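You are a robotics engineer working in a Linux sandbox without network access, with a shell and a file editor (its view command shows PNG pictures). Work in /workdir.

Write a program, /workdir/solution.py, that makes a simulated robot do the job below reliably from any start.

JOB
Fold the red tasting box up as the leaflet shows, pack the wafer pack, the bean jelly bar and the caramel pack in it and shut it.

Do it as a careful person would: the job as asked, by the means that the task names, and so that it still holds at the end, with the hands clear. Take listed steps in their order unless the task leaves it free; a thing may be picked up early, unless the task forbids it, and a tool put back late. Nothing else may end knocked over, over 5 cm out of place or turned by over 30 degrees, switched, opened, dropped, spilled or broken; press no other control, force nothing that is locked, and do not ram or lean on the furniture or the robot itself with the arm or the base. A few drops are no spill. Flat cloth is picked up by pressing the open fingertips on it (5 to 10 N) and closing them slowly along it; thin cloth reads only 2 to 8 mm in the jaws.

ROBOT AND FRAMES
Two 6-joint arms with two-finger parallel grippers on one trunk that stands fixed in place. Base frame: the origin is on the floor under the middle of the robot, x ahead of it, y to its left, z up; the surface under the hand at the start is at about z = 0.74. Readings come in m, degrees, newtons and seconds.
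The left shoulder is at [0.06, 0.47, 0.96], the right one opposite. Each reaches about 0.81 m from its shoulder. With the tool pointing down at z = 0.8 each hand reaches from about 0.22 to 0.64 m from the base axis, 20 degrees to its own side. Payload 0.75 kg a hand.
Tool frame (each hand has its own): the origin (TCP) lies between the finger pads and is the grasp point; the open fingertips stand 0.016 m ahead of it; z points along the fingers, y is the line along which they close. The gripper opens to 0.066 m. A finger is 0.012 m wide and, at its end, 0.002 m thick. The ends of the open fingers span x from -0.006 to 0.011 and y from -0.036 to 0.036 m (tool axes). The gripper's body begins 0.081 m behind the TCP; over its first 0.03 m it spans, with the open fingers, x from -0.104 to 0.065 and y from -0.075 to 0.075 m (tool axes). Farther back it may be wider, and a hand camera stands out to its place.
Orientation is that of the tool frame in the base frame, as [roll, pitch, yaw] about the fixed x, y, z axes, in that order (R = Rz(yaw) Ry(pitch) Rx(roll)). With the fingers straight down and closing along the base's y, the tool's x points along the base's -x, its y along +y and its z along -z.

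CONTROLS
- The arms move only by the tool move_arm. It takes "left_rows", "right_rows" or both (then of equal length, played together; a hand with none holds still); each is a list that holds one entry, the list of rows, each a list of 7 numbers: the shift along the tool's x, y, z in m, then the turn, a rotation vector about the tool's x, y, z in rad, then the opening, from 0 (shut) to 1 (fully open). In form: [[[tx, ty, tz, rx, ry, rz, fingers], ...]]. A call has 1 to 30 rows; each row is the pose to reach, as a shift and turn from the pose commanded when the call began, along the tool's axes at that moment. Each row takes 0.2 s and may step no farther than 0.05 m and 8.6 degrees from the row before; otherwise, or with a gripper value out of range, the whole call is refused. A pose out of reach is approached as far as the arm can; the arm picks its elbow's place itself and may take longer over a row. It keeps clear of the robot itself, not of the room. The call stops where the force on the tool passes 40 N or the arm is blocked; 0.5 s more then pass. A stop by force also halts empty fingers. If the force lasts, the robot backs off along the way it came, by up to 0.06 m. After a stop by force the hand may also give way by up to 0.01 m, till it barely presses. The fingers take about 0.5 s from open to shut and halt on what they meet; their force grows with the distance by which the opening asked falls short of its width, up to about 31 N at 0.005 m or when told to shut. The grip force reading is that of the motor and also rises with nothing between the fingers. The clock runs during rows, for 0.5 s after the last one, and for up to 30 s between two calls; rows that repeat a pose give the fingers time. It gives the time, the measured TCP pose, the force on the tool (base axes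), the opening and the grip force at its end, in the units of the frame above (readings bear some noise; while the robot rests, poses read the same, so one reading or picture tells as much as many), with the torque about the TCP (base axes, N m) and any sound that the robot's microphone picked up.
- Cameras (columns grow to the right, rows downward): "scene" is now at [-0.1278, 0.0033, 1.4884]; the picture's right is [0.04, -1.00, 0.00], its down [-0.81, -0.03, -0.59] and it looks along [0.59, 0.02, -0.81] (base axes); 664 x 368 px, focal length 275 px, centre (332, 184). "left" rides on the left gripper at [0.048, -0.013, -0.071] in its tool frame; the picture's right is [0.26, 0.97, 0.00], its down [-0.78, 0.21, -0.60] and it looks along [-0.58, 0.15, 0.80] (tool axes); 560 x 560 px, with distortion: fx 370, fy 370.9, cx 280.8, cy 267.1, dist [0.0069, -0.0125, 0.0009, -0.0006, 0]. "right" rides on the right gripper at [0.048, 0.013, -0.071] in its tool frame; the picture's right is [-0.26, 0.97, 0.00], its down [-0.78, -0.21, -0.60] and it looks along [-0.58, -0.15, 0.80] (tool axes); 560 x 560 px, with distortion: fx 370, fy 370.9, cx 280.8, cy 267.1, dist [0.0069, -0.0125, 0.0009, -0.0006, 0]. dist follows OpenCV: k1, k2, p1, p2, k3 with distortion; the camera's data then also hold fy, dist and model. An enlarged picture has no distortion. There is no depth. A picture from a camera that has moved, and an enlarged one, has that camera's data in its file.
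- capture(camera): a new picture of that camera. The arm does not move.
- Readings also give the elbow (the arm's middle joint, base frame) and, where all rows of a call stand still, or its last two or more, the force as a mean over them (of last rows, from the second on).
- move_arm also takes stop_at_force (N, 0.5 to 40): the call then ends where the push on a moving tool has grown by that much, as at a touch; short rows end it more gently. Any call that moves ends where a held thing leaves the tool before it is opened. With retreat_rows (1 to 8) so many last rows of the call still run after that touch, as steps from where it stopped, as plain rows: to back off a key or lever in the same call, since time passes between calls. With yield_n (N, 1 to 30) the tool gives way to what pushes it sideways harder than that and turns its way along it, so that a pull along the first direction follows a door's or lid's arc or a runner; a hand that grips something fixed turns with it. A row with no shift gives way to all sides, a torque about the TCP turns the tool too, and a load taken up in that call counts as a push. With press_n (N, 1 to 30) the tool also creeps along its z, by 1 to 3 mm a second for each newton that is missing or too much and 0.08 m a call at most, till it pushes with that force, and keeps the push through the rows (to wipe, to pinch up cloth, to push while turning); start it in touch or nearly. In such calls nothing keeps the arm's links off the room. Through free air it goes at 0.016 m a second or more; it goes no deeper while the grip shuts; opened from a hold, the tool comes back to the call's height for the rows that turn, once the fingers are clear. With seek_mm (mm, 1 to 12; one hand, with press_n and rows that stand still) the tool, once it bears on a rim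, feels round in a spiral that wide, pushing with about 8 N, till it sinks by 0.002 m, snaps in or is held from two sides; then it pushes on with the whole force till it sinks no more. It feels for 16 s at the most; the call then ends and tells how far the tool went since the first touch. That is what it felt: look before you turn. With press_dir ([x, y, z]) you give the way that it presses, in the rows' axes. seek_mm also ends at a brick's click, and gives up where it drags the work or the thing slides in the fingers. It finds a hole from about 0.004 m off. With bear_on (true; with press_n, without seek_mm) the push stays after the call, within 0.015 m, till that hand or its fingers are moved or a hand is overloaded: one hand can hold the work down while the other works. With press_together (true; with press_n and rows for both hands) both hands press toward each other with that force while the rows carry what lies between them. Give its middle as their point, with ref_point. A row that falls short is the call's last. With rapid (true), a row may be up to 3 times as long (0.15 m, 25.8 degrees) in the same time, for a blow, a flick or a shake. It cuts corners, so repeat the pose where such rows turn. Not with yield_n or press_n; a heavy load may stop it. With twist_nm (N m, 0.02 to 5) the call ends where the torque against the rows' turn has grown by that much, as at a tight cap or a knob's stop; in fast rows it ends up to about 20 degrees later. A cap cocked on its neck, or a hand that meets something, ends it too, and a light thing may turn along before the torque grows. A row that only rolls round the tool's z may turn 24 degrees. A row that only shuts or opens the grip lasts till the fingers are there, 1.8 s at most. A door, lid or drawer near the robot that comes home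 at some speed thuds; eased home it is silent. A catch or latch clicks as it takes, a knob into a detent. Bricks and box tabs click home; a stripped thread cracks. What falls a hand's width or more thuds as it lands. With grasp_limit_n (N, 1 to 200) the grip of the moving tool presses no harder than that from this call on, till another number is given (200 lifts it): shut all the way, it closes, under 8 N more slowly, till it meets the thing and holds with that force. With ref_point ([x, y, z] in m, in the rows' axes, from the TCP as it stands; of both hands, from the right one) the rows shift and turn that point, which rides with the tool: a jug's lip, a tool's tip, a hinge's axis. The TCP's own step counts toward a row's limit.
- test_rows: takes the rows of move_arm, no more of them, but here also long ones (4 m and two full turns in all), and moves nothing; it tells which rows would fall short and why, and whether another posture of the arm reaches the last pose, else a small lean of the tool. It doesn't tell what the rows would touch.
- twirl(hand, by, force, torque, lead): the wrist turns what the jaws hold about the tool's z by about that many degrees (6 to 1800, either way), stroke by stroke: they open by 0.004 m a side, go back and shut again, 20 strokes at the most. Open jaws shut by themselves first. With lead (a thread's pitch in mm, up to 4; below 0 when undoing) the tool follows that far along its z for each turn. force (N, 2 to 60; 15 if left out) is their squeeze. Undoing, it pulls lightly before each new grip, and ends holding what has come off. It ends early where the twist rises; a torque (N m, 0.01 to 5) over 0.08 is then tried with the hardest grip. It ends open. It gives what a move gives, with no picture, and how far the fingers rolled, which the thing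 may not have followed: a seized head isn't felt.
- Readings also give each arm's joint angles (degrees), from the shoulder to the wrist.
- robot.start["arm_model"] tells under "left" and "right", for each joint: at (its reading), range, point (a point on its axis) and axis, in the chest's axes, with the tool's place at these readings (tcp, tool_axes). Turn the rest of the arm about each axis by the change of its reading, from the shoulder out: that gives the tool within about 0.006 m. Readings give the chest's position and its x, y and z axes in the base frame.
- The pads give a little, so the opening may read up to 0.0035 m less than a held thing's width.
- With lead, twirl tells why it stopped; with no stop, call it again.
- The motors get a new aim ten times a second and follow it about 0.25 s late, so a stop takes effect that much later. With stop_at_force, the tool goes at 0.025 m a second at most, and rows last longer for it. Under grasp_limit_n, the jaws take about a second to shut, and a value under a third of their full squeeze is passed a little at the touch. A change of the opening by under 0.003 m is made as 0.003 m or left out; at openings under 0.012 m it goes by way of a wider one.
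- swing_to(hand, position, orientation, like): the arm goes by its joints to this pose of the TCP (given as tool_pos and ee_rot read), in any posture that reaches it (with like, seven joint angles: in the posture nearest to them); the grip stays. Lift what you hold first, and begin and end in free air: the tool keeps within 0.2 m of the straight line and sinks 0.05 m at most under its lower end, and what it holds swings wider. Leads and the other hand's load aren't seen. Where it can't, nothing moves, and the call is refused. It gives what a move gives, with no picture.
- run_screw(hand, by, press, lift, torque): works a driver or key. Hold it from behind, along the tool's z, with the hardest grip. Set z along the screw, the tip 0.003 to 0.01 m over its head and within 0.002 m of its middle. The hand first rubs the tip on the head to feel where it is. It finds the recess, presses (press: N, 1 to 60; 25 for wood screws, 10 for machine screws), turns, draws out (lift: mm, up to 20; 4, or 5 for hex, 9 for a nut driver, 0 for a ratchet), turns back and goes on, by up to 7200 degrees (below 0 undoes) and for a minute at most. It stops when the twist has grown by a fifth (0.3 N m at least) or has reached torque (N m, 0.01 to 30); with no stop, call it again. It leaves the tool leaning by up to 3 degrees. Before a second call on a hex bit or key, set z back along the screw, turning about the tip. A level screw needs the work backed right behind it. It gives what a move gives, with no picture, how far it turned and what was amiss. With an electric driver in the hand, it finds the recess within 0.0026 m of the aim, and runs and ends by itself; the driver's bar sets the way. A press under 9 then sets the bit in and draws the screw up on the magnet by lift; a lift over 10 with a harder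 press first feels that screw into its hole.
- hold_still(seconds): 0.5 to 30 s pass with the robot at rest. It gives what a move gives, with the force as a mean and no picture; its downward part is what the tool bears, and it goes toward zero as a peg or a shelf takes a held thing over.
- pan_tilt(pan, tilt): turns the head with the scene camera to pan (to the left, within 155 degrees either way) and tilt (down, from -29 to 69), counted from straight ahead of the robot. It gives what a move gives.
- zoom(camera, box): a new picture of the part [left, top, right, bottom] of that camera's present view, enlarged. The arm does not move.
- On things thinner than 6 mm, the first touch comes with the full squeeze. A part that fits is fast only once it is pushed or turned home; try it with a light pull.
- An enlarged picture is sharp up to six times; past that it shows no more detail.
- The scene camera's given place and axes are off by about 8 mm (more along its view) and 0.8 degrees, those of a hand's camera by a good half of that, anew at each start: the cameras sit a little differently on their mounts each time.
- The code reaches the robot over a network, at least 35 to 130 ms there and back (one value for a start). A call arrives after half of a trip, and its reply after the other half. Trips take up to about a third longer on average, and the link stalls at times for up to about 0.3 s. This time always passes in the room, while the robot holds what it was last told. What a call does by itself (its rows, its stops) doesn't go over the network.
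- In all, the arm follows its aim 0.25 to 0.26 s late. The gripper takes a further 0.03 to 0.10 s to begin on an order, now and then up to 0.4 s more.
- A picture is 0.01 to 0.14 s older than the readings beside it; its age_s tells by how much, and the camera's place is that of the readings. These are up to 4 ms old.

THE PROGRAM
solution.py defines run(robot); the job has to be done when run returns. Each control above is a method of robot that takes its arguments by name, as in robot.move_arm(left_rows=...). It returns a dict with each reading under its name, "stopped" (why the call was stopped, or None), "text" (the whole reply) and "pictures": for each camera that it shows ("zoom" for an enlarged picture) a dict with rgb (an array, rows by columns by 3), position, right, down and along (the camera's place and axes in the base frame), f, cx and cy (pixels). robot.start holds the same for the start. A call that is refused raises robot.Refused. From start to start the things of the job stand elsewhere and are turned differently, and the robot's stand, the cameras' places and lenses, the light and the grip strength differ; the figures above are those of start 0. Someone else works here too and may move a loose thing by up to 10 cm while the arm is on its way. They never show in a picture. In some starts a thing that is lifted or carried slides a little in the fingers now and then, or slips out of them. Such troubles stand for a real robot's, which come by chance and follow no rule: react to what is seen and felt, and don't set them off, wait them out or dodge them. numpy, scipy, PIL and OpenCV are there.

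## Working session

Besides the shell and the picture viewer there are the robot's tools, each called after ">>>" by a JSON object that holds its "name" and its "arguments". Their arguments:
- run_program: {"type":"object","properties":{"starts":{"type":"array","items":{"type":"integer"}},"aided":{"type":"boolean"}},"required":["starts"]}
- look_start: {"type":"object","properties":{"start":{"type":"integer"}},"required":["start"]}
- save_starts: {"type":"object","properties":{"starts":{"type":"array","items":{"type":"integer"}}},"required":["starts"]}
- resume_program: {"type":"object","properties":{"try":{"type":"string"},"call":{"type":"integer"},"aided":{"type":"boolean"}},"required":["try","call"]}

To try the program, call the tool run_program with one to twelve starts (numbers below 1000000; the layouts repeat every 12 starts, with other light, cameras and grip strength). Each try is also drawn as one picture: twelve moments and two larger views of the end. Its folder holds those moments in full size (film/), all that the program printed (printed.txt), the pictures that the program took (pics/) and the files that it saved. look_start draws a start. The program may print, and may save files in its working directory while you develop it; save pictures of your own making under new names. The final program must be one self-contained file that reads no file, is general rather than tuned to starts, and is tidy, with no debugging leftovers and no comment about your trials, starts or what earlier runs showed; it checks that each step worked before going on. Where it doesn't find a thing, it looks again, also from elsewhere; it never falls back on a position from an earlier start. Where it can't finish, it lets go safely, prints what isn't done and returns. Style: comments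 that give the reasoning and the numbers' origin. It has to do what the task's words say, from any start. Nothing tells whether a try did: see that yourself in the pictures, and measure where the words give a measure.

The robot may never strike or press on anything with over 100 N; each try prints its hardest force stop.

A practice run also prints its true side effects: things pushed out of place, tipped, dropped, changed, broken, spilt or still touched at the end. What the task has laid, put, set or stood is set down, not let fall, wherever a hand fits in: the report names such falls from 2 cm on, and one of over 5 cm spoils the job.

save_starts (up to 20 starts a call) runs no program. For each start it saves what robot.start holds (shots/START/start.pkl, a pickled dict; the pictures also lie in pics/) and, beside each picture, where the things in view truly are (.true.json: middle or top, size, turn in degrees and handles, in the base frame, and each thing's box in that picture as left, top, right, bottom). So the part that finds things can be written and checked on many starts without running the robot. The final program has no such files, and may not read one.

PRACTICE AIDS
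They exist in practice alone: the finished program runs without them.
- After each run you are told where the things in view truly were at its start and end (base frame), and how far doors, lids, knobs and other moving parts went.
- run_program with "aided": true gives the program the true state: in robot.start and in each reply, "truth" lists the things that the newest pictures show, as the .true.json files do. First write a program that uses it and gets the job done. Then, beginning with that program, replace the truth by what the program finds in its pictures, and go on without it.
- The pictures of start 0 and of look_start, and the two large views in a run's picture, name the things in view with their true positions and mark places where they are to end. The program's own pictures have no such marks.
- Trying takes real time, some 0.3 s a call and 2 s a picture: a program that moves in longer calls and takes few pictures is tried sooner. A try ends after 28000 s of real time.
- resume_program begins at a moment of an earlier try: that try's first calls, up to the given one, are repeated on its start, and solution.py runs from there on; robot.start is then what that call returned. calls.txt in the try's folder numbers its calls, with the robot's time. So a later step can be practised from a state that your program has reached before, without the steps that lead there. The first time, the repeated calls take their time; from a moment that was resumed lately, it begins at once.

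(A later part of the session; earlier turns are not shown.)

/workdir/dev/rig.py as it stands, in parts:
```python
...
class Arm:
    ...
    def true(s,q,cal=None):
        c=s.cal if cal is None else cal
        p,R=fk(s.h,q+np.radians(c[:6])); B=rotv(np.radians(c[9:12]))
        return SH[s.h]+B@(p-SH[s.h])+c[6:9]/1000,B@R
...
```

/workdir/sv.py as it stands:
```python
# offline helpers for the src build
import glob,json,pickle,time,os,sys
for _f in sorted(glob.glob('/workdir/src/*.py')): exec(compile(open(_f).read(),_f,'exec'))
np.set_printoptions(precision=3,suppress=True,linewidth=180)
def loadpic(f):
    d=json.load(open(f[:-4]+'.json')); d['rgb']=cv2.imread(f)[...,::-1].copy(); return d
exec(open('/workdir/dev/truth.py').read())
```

```bash
cd /workdir && cat src/30_sight*
```

```text
# ---------------------------------------------------------------- seeing the box

class View:
    """A picture and its camera. The lenses' distortion is under half a pixel and is left out."""

    def __init__(self, picture):
        self.rgb = picture["rgb"].astype(np.float32)
        self.p = np.array(picture["position"], float)
        self.R = Rotation.from_matrix(np.transpose([picture[k] for k in ("right", "down", "along")])).as_matrix()
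        self.f = np.array([picture["f"], picture.get("fy", picture["f"])])
        self.centre = np.array([picture["cx"], picture["cy"]]) - 0.5

    def corrected(self, error):
        """The view with its camera shifted by error[:3] and turned by error[3:] (base axes)."""
        other = copy.copy(self)
        other.p, other.R = self.p + error[:3], rotation(error[3:]) @ self.R
        return other

    def project(self, points):
        local = (points - self.p) @ self.R
        return self.centre + self.f * local[..., :2] / local[..., 2:]

    def on_plane(self, pixels, height):
        """Where the rays of these pixels meet a level plane."""
        rays = np.insert((pixels - self.centre) / self.f, 2, 1, axis=-1) @ self.R.T
        return self.p + rays * (height - self.p[2]) / np.minimum(rays[..., 2:], -0.05)

    def table(self):
        """For every pixel, the point of the table's plane that it shows."""
        return self.on_plane(np.moveaxis(np.indices(self.rgb.shape[:2])[::-1], 0, 2), TABLE)

    def redness(self):
        """1 on the card's faces, 0 on its cut edges and the table, 0.5 at their border."""
        chroma = (self.rgb[..., 0] - self.rgb[..., 1]) / (self.rgb.sum(axis=2) + 20)
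        red = chroma[chroma > 0.15]
        if red.size < 500:
            return np.zeros_like(chroma)
        # Half card and half bright table give 0.45 of the card's chroma.
        return np.interp(chroma / np.median(red), (0.05, 0.45, 0.9), (0, 0.5, 1)).astype(np.float32)


def largest_blob(mask):
    joined = cv2.morphologyEx(mask.astype(np.uint8), cv2.MORPH_CLOSE, np.ones((7, 7), np.uint8))
    count, labels, stats, _ = cv2.connectedComponentsWithStats(joined)
    if count < 2:
        return np.zeros(mask.shape, bool)
    return labels == 1 + np.argmax(stats[1:, cv2.CC_STAT_AREA])


def centroid(image):
    return np.array(ndimage.center_of_mass(image))[::-1]


def jacobian(residuals, deltas):
    """Central differences with steps of about a pixel, which the default ones would not see."""
    return lambda x: np.column_stack([(residuals(x + d) - residuals(x - d)) / (2 * d.sum())
                                      for d in np.diag(deltas)])


class Pattern:
    """The cutting pattern as maps (4 cells to the mm) and as short pieces of cut edge."""
    CELLS, CORNER = 4, np.array([-250, -330])

    def __init__(self):
        self.outlines = [np.array(panel[3], float) for panel in PANELS.values()]
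        self.panel = np.zeros((800 * self.CELLS, 500 * self.CELLS), np.uint8)
        slots = [np.array(SLOT, float), np.array(mirrored(SLOT), float)]
        for number, outline in [*enumerate(self.outlines, 1), *((0, slot) for slot in slots)]:
            cv2.fillPoly(self.panel, [np.round(16 * self.cell(outline)).astype(np.int32)], number, shift=4)
        card = (self.panel > 0).astype(np.uint8)
        self.distance = (cv2.distanceTransform(1 - card, cv2.DIST_L2, 5)
                         - cv2.distanceTransform(card, cv2.DIST_L2, 5)) / self.CELLS
        pieces = [(0, np.insert(slot, 2, HALF_CARD, axis=1), Z) for slot in slots]
        for number, outline in enumerate(self.outlines):
            for a, b in zip(outline, np.roll(outline, -1, axis=0)):
                outward = unit([b[1] - a[1], a[0] - b[0], 0])
                ends = np.linspace(a, b, 2 + int(np.linalg.norm(b - a) / 8))
                for c, d in zip(ends, ends[1:]):
                    if self.panel_at((c + d) / 2 + outward[:2]) == 0:
                        # The red of the faces bleeds over half of the edge's thickness.
                        corners = [(*c, -0.7), (*d, -0.7), (*d, 0.7), (*c, 0.7)]
                        pieces.append((number, corners, outward))
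        self.owner, self.pieces, self.outward = (np.array(column) for column in zip(*pieces))

    def cell(self, points):
        return (points - self.CORNER) * self.CELLS - 0.5

    def panel_at(self, points):
        cell = np.clip(np.round(self.cell(points)), 0, np.array(self.panel.shape[::-1]) - 1).astype(int)
        return self.panel[cell[..., 1], cell[..., 0]]

    def distance_at(self, points):
        """Millimetres from the blank's outline, below 0 inside it."""
        return ndimage.map_coordinates(self.distance, self.cell(points).T[::-1], order=1, mode="nearest")

    def draw(self, box, view):
        """The redness that this box would show: all faces, less the cut edges in sight."""
        R, p = (np.array(column) for column in zip(*box.frames().values()))
        height, width = view.rgb.shape[:2]
        canvas = np.zeros((2 * height, 2 * width), np.uint8)

        def fine(points):
            return np.round(16 * (2 * view.project(points) + 0.5)).astype(np.int32)

        for i, outline in enumerate(self.outlines):
            for face in (-HALF_CARD, HALF_CARD):
                corners = p[i] + np.insert(outline, 2, face, axis=1) @ R[i].T * MM
                cv2.fillPoly(canvas, [fine(corners)], 255, shift=4)
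        pieces = p[self.owner, None] + np.einsum("nij,nkj->nki", R[self.owner], self.pieces) * MM
        middles = pieces.mean(axis=1)
        facing = np.einsum("nij,nj,ni->n", R[self.owner], self.outward, view.p - middles) > 0
        # A piece is hidden where its ray to the camera passes through another panel.
        start = np.einsum("kij,nki->nkj", R, middles[facing, None] - p) / MM
        end = np.einsum("kij,ki->kj", R, view.p - p) / MM
        share = start[..., 2:] / (start[..., 2:] - end[:, 2:])
        crossed = self.panel_at((start + share * (end - start))[..., :2]) == np.arange(1, len(R) + 1)
        crossed &= (share[..., 0] > 0) & (share[..., 0] < 1) & (self.owner[facing, None] != np.arange(len(R)))
        cv2.fillPoly(canvas, list(fine(pieces[facing][~crossed.any(axis=1)])), 0, shift=4)
        return cv2.resize(canvas, (width, height), interpolation=cv2.INTER_AREA).astype(np.float32) / 255


class BoxFit:
    """Finds the box's place and crease angles that best explain one scene picture."""

    def __init__(self, pattern, view):
        self.pattern, self.view = pattern, view
        redness = view.redness()
        # The leaflet's drawings are red too, but they are small and apart from the box.
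        self.blob = largest_blob(redness > 0.5)
        self.seen = redness * ndimage.binary_dilation(self.blob, iterations=3)
        # A pack says nothing about the card that it hides.
        self.weight = 1 - hidden_by_packs(view).astype(np.float32)
        # Nor does the robot's own trunk, which hides the table up to 0.22 m ahead.
        self.weight *= view.table()[..., 0] > 0.226

    def difference(self, box, blur=1.0):
        return cv2.GaussianBlur((self.pattern.draw(box, self.view) - self.seen) * self.weight, (0, 0), blur)

    def cost(self, box, blur=1.0):
        return cv2.norm(self.difference(box, blur), cv2.NORM_L2SQR)

    def mismatch(self, box):
        """The share of the box's picture that is not explained, thin lines apart."""
        return np.count_nonzero(np.abs(self.difference(box, 2.0)) > 0.5) / max(1, np.count_nonzero(self.blob))

    def relocate(self, box, turns):
        """Try these turns of the box, each with its centroid laid on the one seen."""
        tried = []
        for turn in turns:
            place = box.place + [0, 0, turn]
            for _ in range(2):
                drawn = self.pattern.draw(Box(*place, box.angles), self.view)
                seen, now = self.view.on_plane(np.array([centroid(self.seen), centroid(drawn + 1e-9)]), TABLE)
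                place[:2] += (seen - now)[:2]
            tried.append(Box(*place, box.angles))
        return min(tried, key=lambda b: self.cost(b, 4.0))

    def scan(self, box, creases):
        """Try each of these creases over its whole range, the others staying as they are.

        A panel can show nearly the same outline at two angles, so the best three
        valleys are each searched to the bottom, and the one expected gets a head start.
        """
        for name in creases:
            def cost(angle, blur=1.0):
                return self.cost(box.folded({name: angle}), blur) + 0.3 * abs(angle - box[name])
            angles = np.arange(-32 if "ear" in name[-3:] else -4, 125, 4)
            costs = np.array([cost(angle, 2.0) for angle in angles])
            valleys = [i for i in np.argsort(costs) if costs[i] <= costs[max(0, i - 1):i + 2].min()][:3]
            close = [box[name]] + [angles[i] + k for i in valleys for k in range(-3, 4)]
            box = box.folded({name: float(min(close, key=cost))})
        return box

    def refine(self, box, blur, creases):
        """Gauss-Newton steps; a weak spring keeps hidden creases at their present angle."""
        start = np.array([*box.place, *(box[name] for name in creases)])
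        deltas = blur * np.array([MM, MM, 0.4] + [2.0] * len(creases))
        spring = np.array([0, 0, 0] + [0.1] * len(creases)) * deltas ** 2

        def made(x):
            return Box(*x[:3], {**box.angles, **dict(zip(creases, x[3:]))})

        def image(x):
            return self.difference(made(x), blur).ravel()

        def total(x):
            return self.cost(made(x), blur) + spring @ ((x - start) / deltas) ** 2

        x = start
        for _ in range(4):
            J = np.array([(image(x + d) - image(x - d)) / 2 for d in np.diag(deltas)])
            step = -np.linalg.solve(J @ J.T + np.diag(spring + 1e-3), J @ image(x) + spring * (x - start) / deltas)
            x = min((x + k * step * deltas for k in (0, 0.5, 1, 2)), key=total)
            if np.abs(step).max() < 0.15:
                break
        return made(x)

    def fit(self, guess, creases):
        """The box near this guess. The creases named may have any angle; others stay flat or locked."""
        free = [name for name in CREASES if name in creases or guess[name] not in (0, LOCKED_TRAY.get(name))]

        def polished(box):
            return self.refine(self.refine(box, 2.0, free), 1.0, free)

        nearest = polished(self.refine(guess, 4.0, creases))
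        if not creases:
            return nearest
        tried = [nearest]
        for box in (guess, nearest):
            box = self.refine(self.scan(box, creases), 2.5, creases)
            tried.append(polished(self.scan(box, creases)))
        return min(tried, key=self.cost)


def camera_error(pattern, view, blank, spread, expected=(0,) * 6):
    """The camera's error that lays the flat blank's outline on the one seen.

    `spread` is how far its place and direction may be from those expected. Returns the
    error, its information matrix and the outline's median misfit in pixels.
    """
    red = (cv2.GaussianBlur(view.redness(), (0, 0), 0.8) > 0.5).astype(np.uint8)
    # The black fingers hide part of the card, and their edges are not its outline.
    dark = ((view.rgb.max(axis=2) < 75) & (red == 0)).astype(np.uint8)
    usable = cv2.dilate(cv2.morphologyEx(dark, cv2.MORPH_OPEN, np.ones((9, 9), np.uint8)),
                        np.ones((15, 15), np.uint8)) == 0
    # Small red patches are the leaflet's drawings.
    _, labels, stats, _ = cv2.connectedComponentsWithStats(red)
    areas = stats[:, cv2.CC_STAT_AREA]
    small = (areas < 0.25 * areas[1:].max(initial=0))[labels] & (red > 0)
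    usable = np.pad((usable & ~ndimage.binary_dilation(small, iterations=2))[4:-4, 4:-4], 4)
    contours = [c[:, 0] for c in cv2.findContours(red, cv2.RETR_LIST, cv2.CHAIN_APPROX_NONE)[0] if len(c) > 60]
    outline = np.vstack(contours + [np.zeros((0, 2), int)])
    outline = outline[usable[outline[:, 1], outline[:, 0]]]
    if len(outline) < 200:
        return np.zeros(6), np.zeros((6, 6)), np.inf
    grid = 8 * np.argwhere(usable[::8, ::8])[:, ::-1]
    inside = 2.0 * red[grid[:, 1], grid[:, 0]] - 1
    spread = np.repeat(spread, 3)

    def misfit(error, pixels):
        moved = view.corrected(error)
        points = moved.on_plane(pixels, TABLE + 2 * HALF_CARD * MM)
        scale = moved.f[0] * MM / ((points - moved.p) @ moved.R[:, 2])
        return pattern.distance_at(((points - blank.p) @ blank.R)[:, :2] / MM) * scale

    def by_area(error):
        return np.r_[np.maximum(misfit(error, grid) * inside, 0), 4 * (error - expected) / spread]

    def by_outline(error):
        return np.r_[misfit(error, outline), 0.5 * (error - expected) / spread]

    # The areas pull in from afar; the outline then gives the precision.
    error, deltas = np.array(expected, float), [2e-4] * 3 + [5e-4] * 3
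    for residuals, scale in ((by_area, 15), (by_outline, 5), (by_outline, 1.5)):
        error = least_squares(residuals, error, jacobian(residuals, deltas), loss="cauchy",
                              f_scale=scale, x_scale=spread, max_nfev=30).x
    rest = np.abs(by_outline(error))
    J = jacobian(by_outline, deltas)(error)[rest < 2]
    # Neighbouring outline pixels err alike: about twenty of them count as one.
    return error, J.T @ J / 20, np.median(rest)


# ---------------------------------------------------------------- seeing the packs

# name: length, width and height in mm; the wrapper's range of hue and its least saturation
PACKS = {
    "wafer pack": ((125, 46, 21), (39, 62, 0.35)),
    "bean jelly bar": ((110, 34, 20), (80, 155, 0.27)),
    "caramel pack": ((85, 44, 19), (195, 240, 0.30)),
}
TABLE_EDGE = 0.24   # nearer than this the camera sees the green floor
ROOM_WALL = 0.645   # the table's left end stands against a wall


def pack_colour(view, name):
    hue, saturation, value = cv2.split(cv2.cvtColor(view.rgb, cv2.COLOR_RGB2HSV))
    low, high, least = PACKS[name][1]
    return (hue > low) & (hue < high) & (saturation > least) & (value > 30)


def hidden_by_packs(view):
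    """The wrappers with their print and their borders."""
    mask = np.any([pack_colour(view, name) for name in PACKS], axis=0).astype(np.uint8)
    for operation, size in ((cv2.MORPH_OPEN, 3), (cv2.MORPH_CLOSE, 21), (cv2.MORPH_DILATE, 5)):
        mask = cv2.morphologyEx(mask, operation, np.ones((size, size), np.uint8))
    return mask > 0


@dataclass
class Pack:
    """A pack's middle, its axes (along, across, up) and its size as it lies."""
    middle: np.ndarray
    R: np.ndarray
    size: np.ndarray
    misfit: float = 0.0

    def corners(self):
        return self.middle + (np.array(list(product((-0.5, 0.5), repeat=3))) * self.size) @ self.R.T


def fit_block(sightings, size, slant=()):
    """The block of this size whose outline in each view is the hull of the pixels seen there.

    It lies flat on the table, unless a first guess of its height, pitch and roll is given.
    """
    directions = np.array([toward(X, Y, a)[:2] for a in range(0, 360, 10)]).T
    hulls = [(view, (pixels @ directions).max(axis=0)) for view, pixels in sightings]
    view, pixels = sightings[0]
    level = TABLE + size[2] / 2
    points = view.on_plane(pixels, level)[:, :2]
    along = np.linalg.eigh(np.cov(points.T))[1][:, 1]
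    per_pixel = np.linalg.norm(view.p - [*points[0], level]) / view.f[0] / MM

    def made(x):
        height, pitch, roll = x[4:] if slant else (0, 0, 0)
        R = turned(Z, x[2]) @ turned(Y, pitch) @ turned(X, roll)
        return Pack(np.array([x[0], x[1], height]) * MM + level * Z, R, size)

    def residuals(x):
        # x[3] is how much of the border the colour test takes away.
        misses = []
        for view, hull in hulls:
            extents = view.project(made(x).corners()) @ directions - x[3] / per_pixel
            # In the box a pack's sides take on its red, and only the top may show the wrapper's hue.
            least = extents[1::2] if slant else extents
            misses.append(np.clip(hull, least.max(axis=0), extents.max(axis=0)) - hull)
        # In doubt a pack lies level.
        return np.r_[np.ravel(misses) * per_pixel, 3 * (x[3] - 0.5 * per_pixel), 0.2 * x[5:]]

    start = [*points.mean(axis=0) / MM, np.degrees(np.arctan2(along[1], along[0])), 0, *slant]
    result = least_squares(residuals, start, loss="soft_l1", f_scale=0.7)
    if slant:
        # Print or a finger may take a piece off one outline, which then must not count.
        result = least_squares(residuals, result.x, loss="cauchy", f_scale=1.0)
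    return replace(made(result.x), misfit=np.abs(result.fun).mean())


def fit_pack(sightings, name):
    """The pack on its face or its side; None if neither fits. Only two views tell a slant."""
    length, width, thickness = np.array(PACKS[name][0]) * MM
    slants = [(10, 0, roll) for roll in (-25, 0, 25)] if len(sightings) > 1 else [()]
    packs = [fit_block(sightings, np.array(size), slant) for slant in slants
             for size in ((length, width, thickness), (length, thickness, width))]
    # Rolled by over 45 degrees, a pack on its side is the same as one on its face.
    return min((pack for pack in packs if pack.misfit < 2.6 and pack.R[2, 2] > abs(pack.R[2, 1])),
               key=lambda pack: pack.misfit, default=None)


def patches(view, name):
    """The pixels of each patch of this pack's colour that is over the table and about its size."""
    length, width, _ = np.array(PACKS[name][0]) * MM
    pixel = np.linalg.norm(view.p - view.on_plane(view.centre, TABLE)) / view.f[0]
    # Thin lines of the same hue go; the strips that the print leaves are joined.
    mask = (pack_colour(view, name) & (view.table()[..., 0] > TABLE_EDGE)).astype(np.uint8)
    mask &= cv2.morphologyEx(mask, cv2.MORPH_OPEN, np.ones((2 + int(0.0007 / pixel),) * 2, np.uint8))
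    count, labels = cv2.connectedComponents(cv2.dilate(mask, np.ones((1 + int(0.016 / pixel),) * 2, np.uint8)))
    found = [np.argwhere((labels == label) & (mask > 0))[:, ::-1].astype(float) for label in range(1, count)]
    return [pixels for pixels in found if 0.05 < len(pixels) * pixel ** 2 / (length * width) < 3]


def is_in_reach(point):
    """Beyond 0.45 m to the right lie the parts of another gift set."""
    return point[1] > -0.45 and min(np.linalg.norm((point - s)[:2]) for s in SHOULDER.values()) < 0.85


def sighted(view, name):
    """Each patch of this pack's colour that is in reach: its place and its pixels, the largest first."""
    found = [(view.on_plane(pixels.mean(axis=0), TABLE + 0.02), pixels) for pixels in patches(view, name)]
    return sorted(((spot, pixels) for spot, pixels in found if is_in_reach(spot)), key=lambda s: -len(s[1]))


def is_whole(view, pixels):
    return pixels.min() > 3 and np.all(pixels.max(axis=0) < np.array(view.rgb.shape[1::-1]) - 4)


class Eye:
    """The scene camera, turned once toward the work and then left alone."""

    def __init__(self, rig):
        self.rig, self.pattern, self.error = rig, Pattern(), np.zeros(6)
        self.box_view = None
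        line = np.array([0.42, 0.08, TABLE]) - rig.robot.start["pictures"]["scene"]["position"]
        rig.call("pan_tilt", pan=float(np.degrees(np.arctan2(line[1], line[0]))),
                 tilt=float(np.degrees(np.arctan2(-line[2], np.hypot(*line[:2])))))
        self.whole = View(rig.call("capture", camera="scene")["pictures"]["scene"])

    def zoom(self, point, half_width):
        whole = self.whole.corrected(self.error)
        size = np.array(whole.rgb.shape[1::-1])
        half = size * min(0.5, half_width * whole.f[0] / ((point - whole.p) @ whole.R[:, 2]) / size[0])
        middle = np.clip(whole.project(point), half, size - half)
        return self.window([*(middle - half).tolist(), *(middle + half).tolist()])

    def window(self, corners):
        view = View(self.rig.call("zoom", camera="scene", box=corners)["pictures"]["zoom"])
        view.corners = corners
        return view.corrected(self.error)

    def overview(self):
        """All of the table that the hands can reach."""
        return self.zoom(np.array([0.46, 0.08, TABLE]), 0.62)

    def find_blank(self):
        fit = BoxFit(self.pattern, self.overview())
        if np.count_nonzero(fit.blob) < 2000:
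            raise Hitch("the blank is not in sight")
        blank = Box(*fit.view.on_plane(centroid(fit.seen), TABLE)[:2], 0)
        blank = fit.refine(fit.relocate(blank, range(-180, 180, 10)), 3.0, [])
        fit = BoxFit(self.pattern, self.zoom(blank.at(0, 70), 0.36))
        blank = fit.refine(blank, 2.0, [])
        if fit.mismatch(blank) > 0.05:
            raise Hitch("the red thing in sight is not the flat blank")
        return blank

    def calibrate(self, blank):
        """Correct the camera so that it sees the flat blank where it is known to be."""
        view = self.zoom(blank.at(0, 70), 0.34)
        error, _, misfit = camera_error(self.pattern, view, blank, (0.010, np.radians(0.8)))
        if misfit > 1.3:
            raise Hitch("the scene camera's picture does not match the blank")
        self.error = np.r_[self.error[:3] + error[:3], rotation_vector(rotation(error[3:]) @ rotation(self.error[3:]))]

    def measure(self, guesses, creases):
        """The box as it is now. It is near one of the guesses, but for these creases."""
        for _ in range(3):
            aimed = guesses[0]
            self.box_view = self.zoom(aimed.at(0, 70, 20), 0.34)
            fit = BoxFit(self.pattern, self.box_view)
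            if np.count_nonzero(fit.blob) < 2000:
                fit = BoxFit(self.pattern, self.overview())
                if np.count_nonzero(fit.blob) < 500:
                    raise GiveUp("the box is no longer in sight")
            box = min((fit.fit(guess, creases) for guess in guesses), key=fit.cost)
            if fit.mismatch(box) > 0.01:
                moved = [fit.fit(fit.relocate(guess, range(-60, 61, 6)), creases) for guess in guesses]
                box = min(box, *moved, key=fit.cost)
            if fit.mismatch(box) > 0.01:
                box = min(box, fit.fit(box, CREASES), key=fit.cost)
            if box.distance_to(aimed) < 0.05:
                break
            guesses = [box]
        return box

    def has_moved(self, before, colour, unknown=False):
        """Whether a thing's colour now shows where it did not. The hands can only hide some."""
        after = self.window(before.corners)
        then, now = colour(before), colour(after)
        # The black fingers take on the colour of what they are near.
        if then.any():
            now &= after.rgb.max(axis=2) > 0.6 * np.median(before.rgb[then].max(axis=1))
        old = ndimage.binary_dilation(ndimage.binary_closing(then, iterations=4) | then | unknown, iterations=4)
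        return np.count_nonzero(ndimage.binary_opening(now & ~old, iterations=1)) > 150

    def from_above(self, hand, spot, aside):
        """A hand camera's view of a spot, which it sees just ahead of the open fingers."""
        camera = Y if hand == "left" else -Y
        for lean in range(0, 31, 5):
            z = toward(-Z, unit((spot - SHOULDER[hand]) * [1, 1, 0]), lean)
            R = tool(z, np.cross(z, camera))
            pose = Pose(spot - R @ [-0.045, aside, 0.22], R, FULL_GAP)
            pose.p[1] = min(pose.p[1], ROOM_WALL - 0.1)
            if not overreach(hand, pose):
                break
        if self.rig.is_parked(hand):
            self.rig.swing(hand, pose)
        self.rig.move_hand(hand, pose, pose)
        view, read = View(self.rig.call("capture", camera=hand)["pictures"][hand]), self.rig.read(hand)
        lens, turn = true_camera(hand, read, view, self.rig.arms[hand].errors)
        return view.corrected(np.r_[lens - view.p, rotation_vector(turn)])

    def inspect(self, name, spot):
        """Find the pack near a spot, however it lies: one picture to aim, then one from either side."""
        hand, sightings = nearer_hand(spot), []
        for aside in (0, -0.05, 0.05):
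            view = self.from_above(hand, spot, aside)
            found = sighted(view, name)
            if not found:
                break
            spot, pixels = found[0]
            if is_whole(view, pixels):
                sightings.append((view, pixels))
        self.rig.park(hand, 1.0)
        return fit_pack(sightings[-2:], name) if sightings else None

    def find_pack(self, name, has_fallen):
        """Look at each patch of the pack's colour enlarged, then at all the table, then from the hands."""
        spots = [spot for spot, _ in sighted(self.overview(), name)]
        tiles = [np.array([x, y, TABLE]) for y in np.arange(-0.35, 0.7, 0.25) for x in np.arange(0.32, 0.8, 0.12)]
        for spot in [] if has_fallen else spots + tiles:
            view = self.zoom(spot, 0.2)
            for _, pixels in sighted(view, name):
                pack = is_whole(view, pixels) and fit_pack([(view, pixels)], name)
                if pack:
                    return pack
        # The hands' cameras also see behind the walls and the raised lid.
        hidden = [np.array([x, y, TABLE]) for x, y in ((0.37, 0), (0.52, 0.25), (0.37, 0.4), (0.4, -0.25))]
        for spot in spots + hidden:
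            pack = self.inspect(name, spot)
            if pack:
                return pack
        raise Hitch(f"the {name} is not in sight")
```

```bash
cd /workdir && cat dev/spy.py dev/truth.py | head -150; ls dev; cat rf.py pl.py
```

```text
# ---- development logging (not part of the final program)
import pickle,sys,time
class SPY: off=None; n=0; truth={}; box=None; lines=[]; marks={}; notes=[]; moved=[]; log=[]
def _absorb(r):
    T=r.get('truth')
    if not T: return
    old=SPY.box; SPY.box=true_box(T,SPY.box)
    for t in T:
        if t['name'] in PACKS or t['name']=='red tasting box': SPY.truth[t['name']]=t
def _packs():
    return ' '.join(f"{n[:2]}{t['centre'][0]*1000:.0f},{t['centre'][1]*1000:.0f},{t['centre'][2]*1000-740:.0f},{t['yaw']:.0f}"+(f"t{t['tilt']}" if t.get('tilt',0)>3 else '') for n,t in SPY.truth.items() if n in PACKS)
def note(*a):
    s=' '.join(map(str,a)); SPY.lines.append('## '+s); SPY.notes.append(s)
_call=Rig.call
def _spied(rig,control,**k):
    f=sys._getframe(1); names=[]
    while f and f.f_code.co_name not in('attempt','run'):
        if f.f_code.co_name not in('move','move_hand','call','_spied'): names.append(f.f_code.co_name)
        f=f.f_back
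    try: r=_call(rig,control,**k)
    finally: SPY.n+=1
    old,oldp=SPY.box,_packs(); _absorb(r); s=f"{SPY.n} {'<'.join(names[:2])}"
    for h in HANDS:
        if h+'_rows' in k or k.get('hand')==h:
            a=rig.arms[h]; p,R=true_pose(h,rig.joints(h),a.errors); e=np.round((p-a.goal.p)*1000).astype(int)
            s+=f" {h[0].upper()} e{e[0]},{e[1]},{e[2]} w{rig.width(h)*1000:.1f} g{rig.grip_force(h):.1f} F{np.linalg.norm(rig.reply[h+'_contact_force']):.0f}"
    if SPY.box:
        if old: s+=' | '+brief(SPY.box,old,0.7)
        if _packs()!=oldp: s+=' | '+_packs()
    for key in('stopped','heard'):
        if r.get(key): s+=f' {key}: {r[key]}'
    for key in r:
        if 'reach' in key: s+=f' {key}: {r[key]}'
    SPY.lines.append(s); SPY.log.append((SPY.n,control,{h:a.goal.__dict__ for h,a in rig.arms.items()},{a:b for a,b in r.items() if a not in('pictures','text')}))
    return r
Rig.call=_spied
_look=Bench.look
def _looked(b):
    old=b.box; t=time.process_time(); _look(b); t=time.process_time()-t; s=f'{SPY.n} {getattr(b,"last","")}>{brief(b.box,old,4)}'
    if SPY.box:
        e=b.box.place-SPY.box.place
        if SPY.off is None: SPY.off=e; s+=f' off {e[0]*1000:+.1f},{e[1]*1000:+.1f},{e[2]:+.1f}'
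        e=e-SPY.off; bad=[f'{SHORT[n]}{b.box[n]-SPY.box[n]:+.0f}' for n in CREASES if abs(b.box[n]-SPY.box[n])>3.5]
        if np.hypot(*e[:2])>0.002 or abs(e[2])>0.7: bad.append(f'{e[0]*1000:+.1f},{e[1]*1000:+.1f},{e[2]:+.1f}')
        if bad: s+=' ERR '+' '.join(bad)
    note(s); SPY.lines.append(f'cpu {t:.0f}')
    SPY.marks[SPY.n]=dict(place=b.box.place.tolist(),angles={k:float(v) for k,v in b.box.angles.items()},errors={h:a.errors.tolist() for h,a in b.rig.arms.items()},eye=b.eye.error.tolist(),clicks=b.rig.clicks)
Bench.look=_looked
_attempt=Bench.attempt
def _attempted(b,step,*a):
    b.last=step.__name__[:10]; SPY.lines.append(f'== {step.__name__} {a}'); _attempt(b,step,*a)
Bench.attempt=_attempted
RESUME=None; ONLY=None
_set_up=set_up
def set_up(rig):
    _absorb(rig.robot.start)
    if not RESUME: return _set_up(rig)
    SPY.n=RESUME['n']; rig.clicks=RESUME['clicks']
    for h in HANDS: rig.arms[h].errors=np.array(RESUME['errors'][h])
    rig.restart()
    for h in HANDS: rig.swing(h,Pose(PARKING[h]+0.005*Z,tool(-Z,Y),0))
    eye=Eye.__new__(Eye); eye.rig,eye.pattern,eye.error=rig,Pattern(),np.array(RESUME['eye']); eye.whole=View(rig.call('capture',camera='scene')['pictures']['scene'])
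    b=Bench(rig,eye,Box(*RESUME['place'],RESUME['angles'])); b.look(); return b
_run=run
def run(robot):
    if ONLY:
        for i,k in enumerate(list(STAGES)):
            if not ONLY[0]<=i<=ONLY[1]: del STAGES[k]
    try: _run(robot)
    finally:
        from collections import Counter
        C=Counter(re.findall(r'(?m)^== (\w+)','\n'.join(SPY.lines))); N=dict(fold_side=6,fold_ear=4,overbend_wing=2,put_in=3,shift=4)
        print('extra:',{k:v for k,v in C.items() if v>N.get(k,1)})
        open('log.txt','w').write('\n'.join(SPY.lines)); pickle.dump(SPY.marks,open('marks.pkl','wb')); pickle.dump(SPY.log,open('log.pkl','wb'))
_TRUE={'left side':'near side','right side':'far side','left back ear':'near back ear','right back ear':'far back ear','left front ear':'near front ear','right front ear':'far front ear','front wall':'front','wall top':'rim','inner wall':'inner','back wall':'back','lid':'lid','left lid wing':'near wing','right lid wing':'far wing','lid flap':'flap'}
_MID={'near side':(-91.5,0),'far side':(91.5,0),'near back ear':(-116.8,78.2),'far back ear':(116.8,78.2),'near front ear':(-116.8,-78.2),'far front ear':(116.8,-78.2),'front':(0,-81.5),'rim':(0,-130.6),'inner':(0,-137.5),'back':(0,81.5),'lid':(0,130.6),'near wing':(-87.1,207.4),'far wing':(87.1,207.4),'flap':(0,283.6)}
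SHORT=dict(zip(CREASES,'N F nb fb nf ff fr rim in bk lid nw fw fl'.split()))
def true_box(truth,old=None):
    b=Box(0,0,0,old.angles if old else None); piv={}
    for t in truth:
        n=_TRUE.get(t['name'][16:])
        if n: b.angles[n]=t['now']; piv[n]=t['pivot']
    if len(piv)<3: return Box(*old.place,b.angles) if old else None
    A=np.array([b.at(*_MID[n],0,n)[:2] for n in piv]); B=np.array([v[:2] for v in piv.values()]); a=A-A.mean(0); c=B-B.mean(0)
    th=np.degrees(np.arctan2((a[:,0]*c[:,1]-a[:,1]*c[:,0]).sum(),(a*c).sum()))
    return Box(*(B.mean(0)-turned(Z,th)[:2,:2]@A.mean(0)),th,b.angles)
def brief(b,other=None,tol=1.5):
    x,y,w=b.place
    return f'{x*1000:.0f},{y*1000:.0f},{w:.1f} '+' '.join(f'{SHORT[n]}={a:.0f}' for n,a in b.angles.items() if abs(a-(other[n] if other else 0))>tol)
base.py
box.py
box_old.py
c0.py
c11.py
c5.py
cal.py
e1.py
e10.py
e11.py
e12.py
e2.py
e3.py
e4.py
e5.py
e6.py
e7.py
e8.py
e9.py
hull.py
kin.py
lid.py
model.py
motion.py
rig.py
sol054.py
spy.py
truth.py
x0.py
x1.py
x2.py
x5.py
x6.py
x7.py
exec(open('/workdir/sv.py').read())
for d in sorted(sum([glob.glob('/workdir/runs/'+p) for p in sys.argv[1:]],[])):
    L={x[0]:x for x in pickle.load(open(d+'/log.pkl','rb'))}; lines=open(d+'/log.txt').read().split('\n'); B={}; b=None
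    for n,x in L.items():
        if x[3].get('truth'): b=true_box(x[3]['truth'],b)
        B[n]=b
    i=[k for k,l in enumerate(lines) if l.startswith('== raise_front')]
    if not i: continue
    n0=int(lines[i[0]+1].split()[0]); w=[int(l.split()[0]) for l in lines[i[0]:] if 'wait<sweep' in l][0]; pr=[int(l.split()[0]) for l in lines[i[0]:] if 'wait<prise' in l][0]
    j=[k for k,l in enumerate(lines) if l.startswith('== roll_front')][0]; R=[int(l.split()[0]) for l in lines[j+1:j+18] if 'roll_front' in l and l[0].isdigit()]
    f=lambda n,ks:','.join(f'{B[n][k]:.0f}' for k in ks); FR=('front','rim','inner')
    print(d[-3:],f(n0,('near side','far side','near front ear','far front ear')),'prise',f(pr,FR),'>',f(pr+1,FR),'top',f(w,FR),'rest',f(w+2,FR),'roll',*[f(n,FR) for n in R[:2]],'holder',[round(np.linalg.norm(L[n][3]['left_contact_force'])) for n in [R[0]-1]+R[:5]],len(R))
# pl.py RUN_START [max attempts] : compact put_in logs (only attempts with trouble unless 'all')
import sys,re
for a in sys.argv[1:]:
    if a=='all': continue
    T=open(f'/workdir/runs/{a}/log.txt').read().split('== ')
    for t in T:
        if not t.startswith('put_in'): continue
        if 'all' not in sys.argv and 'withdraw' not in t and 'stopped' not in t: continue
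        n=t.split("'")[1][:2]; print(a,n)
        for l in t.split('\n')[1:]:
            if re.search('park|^cpu|^##',l) or not l: continue
            p=l.split(' | '); pk=re.search(n+r'-?\d\S+',p[2]) if len(p)>2 else None
            if 'window' in l and not pk: continue
            print('  ',p[0].replace('send<',''),pk[0] if pk else '',' '.join(re.findall(r'(?:stopped|heard): .{0,50}',l)))
```

```bash
cd /workdir && python3 rf.py '063_*' | cut -c1-250; ls runs/063_start213; grep -n '^##' runs/063_start213/log.txt | cut -c1-200 | tail -22
```

```text
206 88,87,86,85 prise -0,16,22 > -0,2,6 top 90,28,30 rest 50,13,14 roll 89,97,62 90,69,111 holder [20, 20, 2] 2
207 87,85,84,85 prise -0,18,20 > -0,4,6 top 83,45,24 rest 45,23,10 roll 90,98,59 90,69,111 holder [18, 19, 19, 18, 19, 18] 5
213 88,86,85,85 prise 1,15,15 > -0,2,1 top 72,65,17 rest 38,35,7 roll 58,101,10 holder [23, 2] 1
214 88,87,84,85 prise 0,17,15 > -0,3,0 top 72,66,16 rest 38,36,6 roll 89,97,62 90,69,111 holder [25, 24, 22, 24, 22, 21] 5
215 88,86,84,85 prise -0,19,16 > -0,5,2 top 79,57,17 rest 42,30,6 roll 90,98,60 90,69,111 holder [24, 24, 24, 24, 23, 24] 5
216 88,85,85,85 prise 1,17,15 > -0,5,2 top 90,40,14 rest 49,20,5 roll 89,98,59 90,69,111 holder [29, 28, 27, 27, 28, 27] 5
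217 88,86,85,84 prise -0,17,18 > -0,3,4 top 91,33,14 rest 50,16,7 roll 90,98,58 90,69,111 holder [21, 20, 21, 21, 21, 22] 5
218 89,86,85,84 prise 0,20,15 > -0,6,1 top 80,59,14 rest 42,31,3 roll 89,97,61 90,78,88 holder [19, 20, 18, 19, 19, 19] 7
220 90,86,85,85 prise -0,17,20 > -0,3,5 top 82,46,26 rest 44,24,12 roll 90,97,60 90,73,96 holder [22, 21, 20, 22, 20, 20] 7
221 89,87,86,85 prise 0,16,15 > -0,2,1 top 72,63,19 rest 38,34,7 roll 89,97,62 89,93,68 holder [20, 20, 19, 20, 20, 19] 7
223 89,86,85,85 prise -0,18,19 > -0,4,5 top 80,51,23 rest 42,27,10 roll 89,97,61 90,74,95 holder [20, 20, 19, 20, 21, 20] 5
224 89,87,85,85 prise -0,16,17 > -0,2,3 top 77,55,24 rest 40,30,10 roll 89,97,62 89,93,67 holder [21, 19, 19, 19, 19, 19] 7
calls.txt
film
film.png
log.pkl
log.txt
marks.pkl
pics
printed.txt
solution.py
194:## 175 shift>431,18,-1.3 
212:## 190 fold_side>432,18,-1.3 N=88 nb=-12 nf=-14
226:## 201 shift>356,38,-0.0 
247:## 219 fold_side>354,41,1.5 
269:## 238 fold_side>353,41,2.3 F=6
287:## 253 fold_side>350,44,3.8 F=40
300:## 263 shift>356,39,0.5 
318:## 278 fold_side>356,40,0.8 F=87 fb=-16 ff=-16
332:## 289 shift>377,14,0.0 
352:## 306 fold_ear>377,14,0.1 nb=86
372:## 323 fold_ear>376,15,0.9 fb=85
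392:## 340 fold_ear>377,13,0.7 nf=85
412:## 357 fold_ear>377,11,0.6 ff=85
436:## 378 raise_fron>378,12,0.7 fr=38 rim=25 in=18 ERR rim-10 in+11
452:## 391 roll_front>378,50,1.1 fr=34 rim=37 in=25 ERR rim-15 in+19
466:## 402 shift>376,14,0.3  ERR rim-14 in+16
482:## 415 roll_front>378,31,0.9 fr=40 rim=51 in=15 ERR rim-10 in+9
496:## 426 shift>377,15,0.7  ERR rim-8 in+7
512:## 439 roll_front>380,31,1.1 rim=58 ERR rim-4 in+4
526:## 450 shift>379,15,0.3 
542:## 463 roll_front>381,27,0.9 
558:## 476 roll_front>385,43,1.8 
```

```bash
cd /workdir && ls shots | head -30 | tr '\n' ' '; python3 - <<'E'
import json,glob
T=json.load(open(sorted(glob.glob('shots/0/**/*scene*.true.json',recursive=True))[0]))
T=T if isinstance(T,list) else T.get('things',T)
for t in T:
    if not t['name'].startswith('red tasting box '): print({k:v for k,v in t.items() if k!='box'})
for s in range(12):
    T=json.load(open(sorted(glob.glob(f'shots/{s}/**/*scene*.true.json',recursive=True))[0])); T=T if isinstance(T,list) else T.get('things',T)
    print(s,' '.join(f"{t['name'][:7]}:{t['centre'][0]*1000:.0f},{t['centre'][1]*1000:.0f},{t.get('yaw',0):.0f}" for t in T if 'centre' in t and not t['name'].startswith('red tasting box ')))
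E
cat ch.py; cat dev/x7.py; cat dev/x6.py
```

```text
0 1 10 11 2 3 4 5 6 7 8 9 {'name': 'red tasting box', 'centre': [0.473, -0.003, 0.741], 'size': [0.183, 0.163, 0.003], 'yaw': 2.0, 'tilt': 0, 'foot_top_z': [0.74, 0.743]}
{'name': 'wafer pack', 'centre': [0.492, -0.274, 0.75], 'size': [0.125, 0.046, 0.021], 'yaw': -8.0, 'tilt': 0, 'foot_top_z': [0.74, 0.761]}
{'name': 'bean jelly bar', 'centre': [0.348, -0.263, 0.75], 'size': [0.11, 0.034, 0.02], 'yaw': 17.0, 'tilt': 0, 'foot_top_z': [0.74, 0.76]}
{'name': 'caramel pack', 'centre': [0.549, 0.433, 0.749], 'size': [0.085, 0.044, 0.019], 'yaw': -29.0, 'tilt': 0, 'foot_top_z': [0.74, 0.759]}
0 red tas:473,-3,2 wafer p:492,-274,-8 bean je:348,-263,17 caramel:549,433,-29
1 red tas:407,-27,-1 wafer p:614,-233,-3 bean je:329,-254,-39 caramel:553,384,27
2 red tas:452,98,0 wafer p:537,-266,5 bean je:379,-227,-17 caramel:451,530,34
3 red tas:426,19,23 wafer p:552,-270,4 bean je:394,-242,-25 caramel:487,396,-10
4 red tas:427,90,20 wafer p:466,-214,3 bean je:321,-263,3 caramel:577,488,0
5 red tas:399,15,-6 wafer p:604,-246,32 bean je:367,-227,-24 caramel:348,454,-6
6 red tas:391,13,-5 wafer p:537,-281,23 bean je:369,-228,-17 caramel:390,424,25
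7 red tas:435,21,18 wafer p:709,-142,9 bean je:450,-267,6 caramel:437,456,37
8 red tas:419,88,32 wafer p:517,-252,23 bean je:332,-246,10 caramel:497,413,17
9 red tas:445,-9,-15 wafer p:523,-274,7 bean je:370,-279,-1 caramel:372,453,-5
10 red tas:430,36,25 wafer p:533,-280,-17 bean je:342,-262,-19 caramel:520,376,20
11 red tas:374,34,0 wafer p:477,-251,-28 bean je:335,-228,-2 caramel:373,477,28
exec(open('/workdir/sv.py').read())
box=Box(*WORK_PLACE,{**dict.fromkeys(CREASES,0.),**LOCKED_TRAY,'near back ear':85,'far back ear':85,'back':41,'lid':5,'near wing':92,'far wing':92,'flap':68})
class B: pass
b=B(); b.box=box; b.rig=Rig.__new__(Rig); b.rig.arms={h:Arm(h) for h in HANDS}
def tr(name,mid,R):
    p=Pack(np.array(mid),R,np.array(PACKS[name][0])*MM); h=nearer_hand(p.middle); c=choose_grip(box,h,p); g=pack_grip(p,*c)
    low=pack_grip(Pack(box.at(SLOTS[name][0],3,12),box.R@turned(Z,90),p.size),1 if h=='left' else -1,c[1]); W=route(b,h,g.opened(0),low)
    ob=np.vstack([box.surface(),np.mgrid[0.1:0.9:0.02,ROOM_WALL:ROOM_WALL + 0.05:0.01, TABLE:1.1:0.02].reshape(3, -1).T])
    return f"{name[:2]} {h[0]} e{c[0]} l{c[1]} r{c[2]} g{c[3]*1000:.0f} in{intrusion(g,ob):.0f} over{[round(overreach(h,w)*1000) for w in [g]+W]} J6{[round(np.degrees(b.rig.arms[h].joints_for(w)[5])) for w in W[1:]]}"
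if __name__=='__main__':
  for s in (0,1,6,7):
    for t in json.load(open(f'/workdir/shots/{s}/pics/000_scene.true.json'))['things']:
        if t['name'] in PACKS: print(s,t['centre'][:2],t['yaw'],tr(t['name'],[*t['centre'][:2],TABLE+0.01],turned(Z,t['yaw'])))
  for y in(0.57,0.6):
    for yaw in(0,30,60,90,120,150): print(y,yaw,tr('caramel pack',[0.35,y,0.75],turned(Z,yaw)))
  for n,u,v,h,pi,ro in (('wafer pack',-35,0,12,0,0),('wafer pack',-55,0,12,0,0),('wafer pack',-35,-40,40,30,0),('wafer pack',-35,-110,35,-25,0),('bean jelly bar',0,0,24,0,30),('bean jelly bar',0,0,24,0,-30),('caramel pack',43,0,12,0,0),('caramel pack',150,150,8,0,0),('caramel pack',125,0,8,0,0)):
    print(u,v,pi,ro,tr(n,box.at(u,v,h),turned(Z,90)@turned(Y,pi)@turned(X,ro)))
DROPS={'wafer pack':[(-35,-55,0),(-50,0,8)],'bean jelly bar':[(-12,0,0),(10,-100,15)],'caramel pack':[(80,10,0),(18,0,-10)]}
_route=route; _put_in=put_in; CUR=[None]
def route(bench,hand,held,lowered):
    way=_route(bench,hand,held,lowered); q=DROPS[CUR[0]]
    if q:
        u,v,yaw=q[0]; p=bench.box.at(u,v); p[2]=way[-1].p[2]; p=p+(lowered.p-lowered.tip())*[1,1,0]
        end=replace(way[-1],p=p,R=turned(Z,yaw)@way[-1].R); way=way[:-1]+[end,end,end,end.opened(0.06)]
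    return way
def put_in(bench,name):
    CUR[0]=name
    try: _put_in(bench,name)
    except Hitch as h:
        if 'slipped' in str(h) and DROPS[name]: DROPS[name].pop(0)
        raise
_choose=choose_grip
def choose_grip(box,hand,pack):
    c=_choose(box,hand,pack); t=SPY.truth[CUR[0]]; tb=SPY.box
    print(f"{SPY.n} {CUR[0][:2]} at{((t['centre']-tb.p)@tb.R*1000).round().astype(int)} t{t.get('tilt',0)} | err{((pack.middle-t['centre']-np.r_[SPY.off[:2],0])*1000).round().astype(int)} yaw{(np.degrees(np.arctan2(pack.R[1,0],pack.R[0,0]))-t['yaw']+90)%180-90:.0f} t{np.degrees(np.arccos(pack.R[2,2])):.0f} m{pack.misfit:.1f} {hand[0]}{c[:3]} g{c[3]*1000:.0f}")
    return c

def _x(bench):
    rig,eye=bench.rig,bench.eye; out=[]
    if abs(bench.box.place[2])<6:
      for x, y in ((0.33, 0.45), (0.42, 0.3), (0.33, -0.28), (0.3, 0)):
        hand = "left" if y > 0.1 else "right"
        rig.swing(hand, Pose(np.array([x, y, 1.0]), tool(-Z, Y), FULL_GAP)); rig.move_hand(hand, rig.goal(hand).opened(FULL_GAP))
        v=eye.from_hand(hand); rig.park(hand)
        for n in PACKS:
            p=pack_in(v,n)
            if p: t=SPY.truth[n]; out.append(f"{y}{n[:2]} {p.misfit:.1f} {((p.foot-t['centre'])[:2]-SPY.off[:2]).round(3)*1000}")
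      print(*out)
    pack_sweets(bench)
STAGES={'x':_x}
```

```bash
cd /workdir && ls -t *.png /tmp/*.png 2>/dev/null | head -5; cat sv.py; grep -n "mover\|moved" runs/0{60,61,63}_*/printed.txt | head -20
```

```text
/tmp/m.png
/tmp/lay.png
/tmp/h.png
# offline helpers for the src build
import glob,json,pickle,time,os,sys
for _f in sorted(glob.glob('/workdir/src/*.py')): exec(compile(open(_f).read(),_f,'exec'))
np.set_printoptions(precision=3,suppress=True,linewidth=180)
def loadpic(f):
    d=json.load(open(f[:-4]+'.json')); d['rgb']=cv2.imread(f)[...,::-1].copy(); return d
exec(open('/workdir/dev/truth.py').read())
runs/060_start102/printed.txt:1:put_in: the wafer pack has been moved; looking again
runs/061_start203/printed.txt:2:put_in: the wafer pack has been moved; looking again
runs/061_start206/printed.txt:2:put_in: the caramel pack has been moved; looking again
runs/061_start207/printed.txt:1:put_in: the box has been moved; looking again
runs/061_start207/printed.txt:3:put_in: the box has been moved; looking again
runs/061_start208/printed.txt:1:put_in: the box has been moved; looking again
runs/061_start208/printed.txt:2:put_in: the box has been moved; looking again
runs/063_start207/printed.txt:1:put_in: the caramel pack has been moved; looking again
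runs/063_start218/printed.txt:1:put_in: the wafer pack has been moved; looking again
runs/063_start218/printed.txt:2:put_in: the wafer pack has been moved; looking again
runs/063_start218/printed.txt:3:put_in: the wafer pack has been moved; looking again
runs/063_start218/printed.txt:4:put_in: the wafer pack has been moved; looking again
runs/063_start218/printed.txt:5:put_in: the wafer pack has been moved; looking again
```

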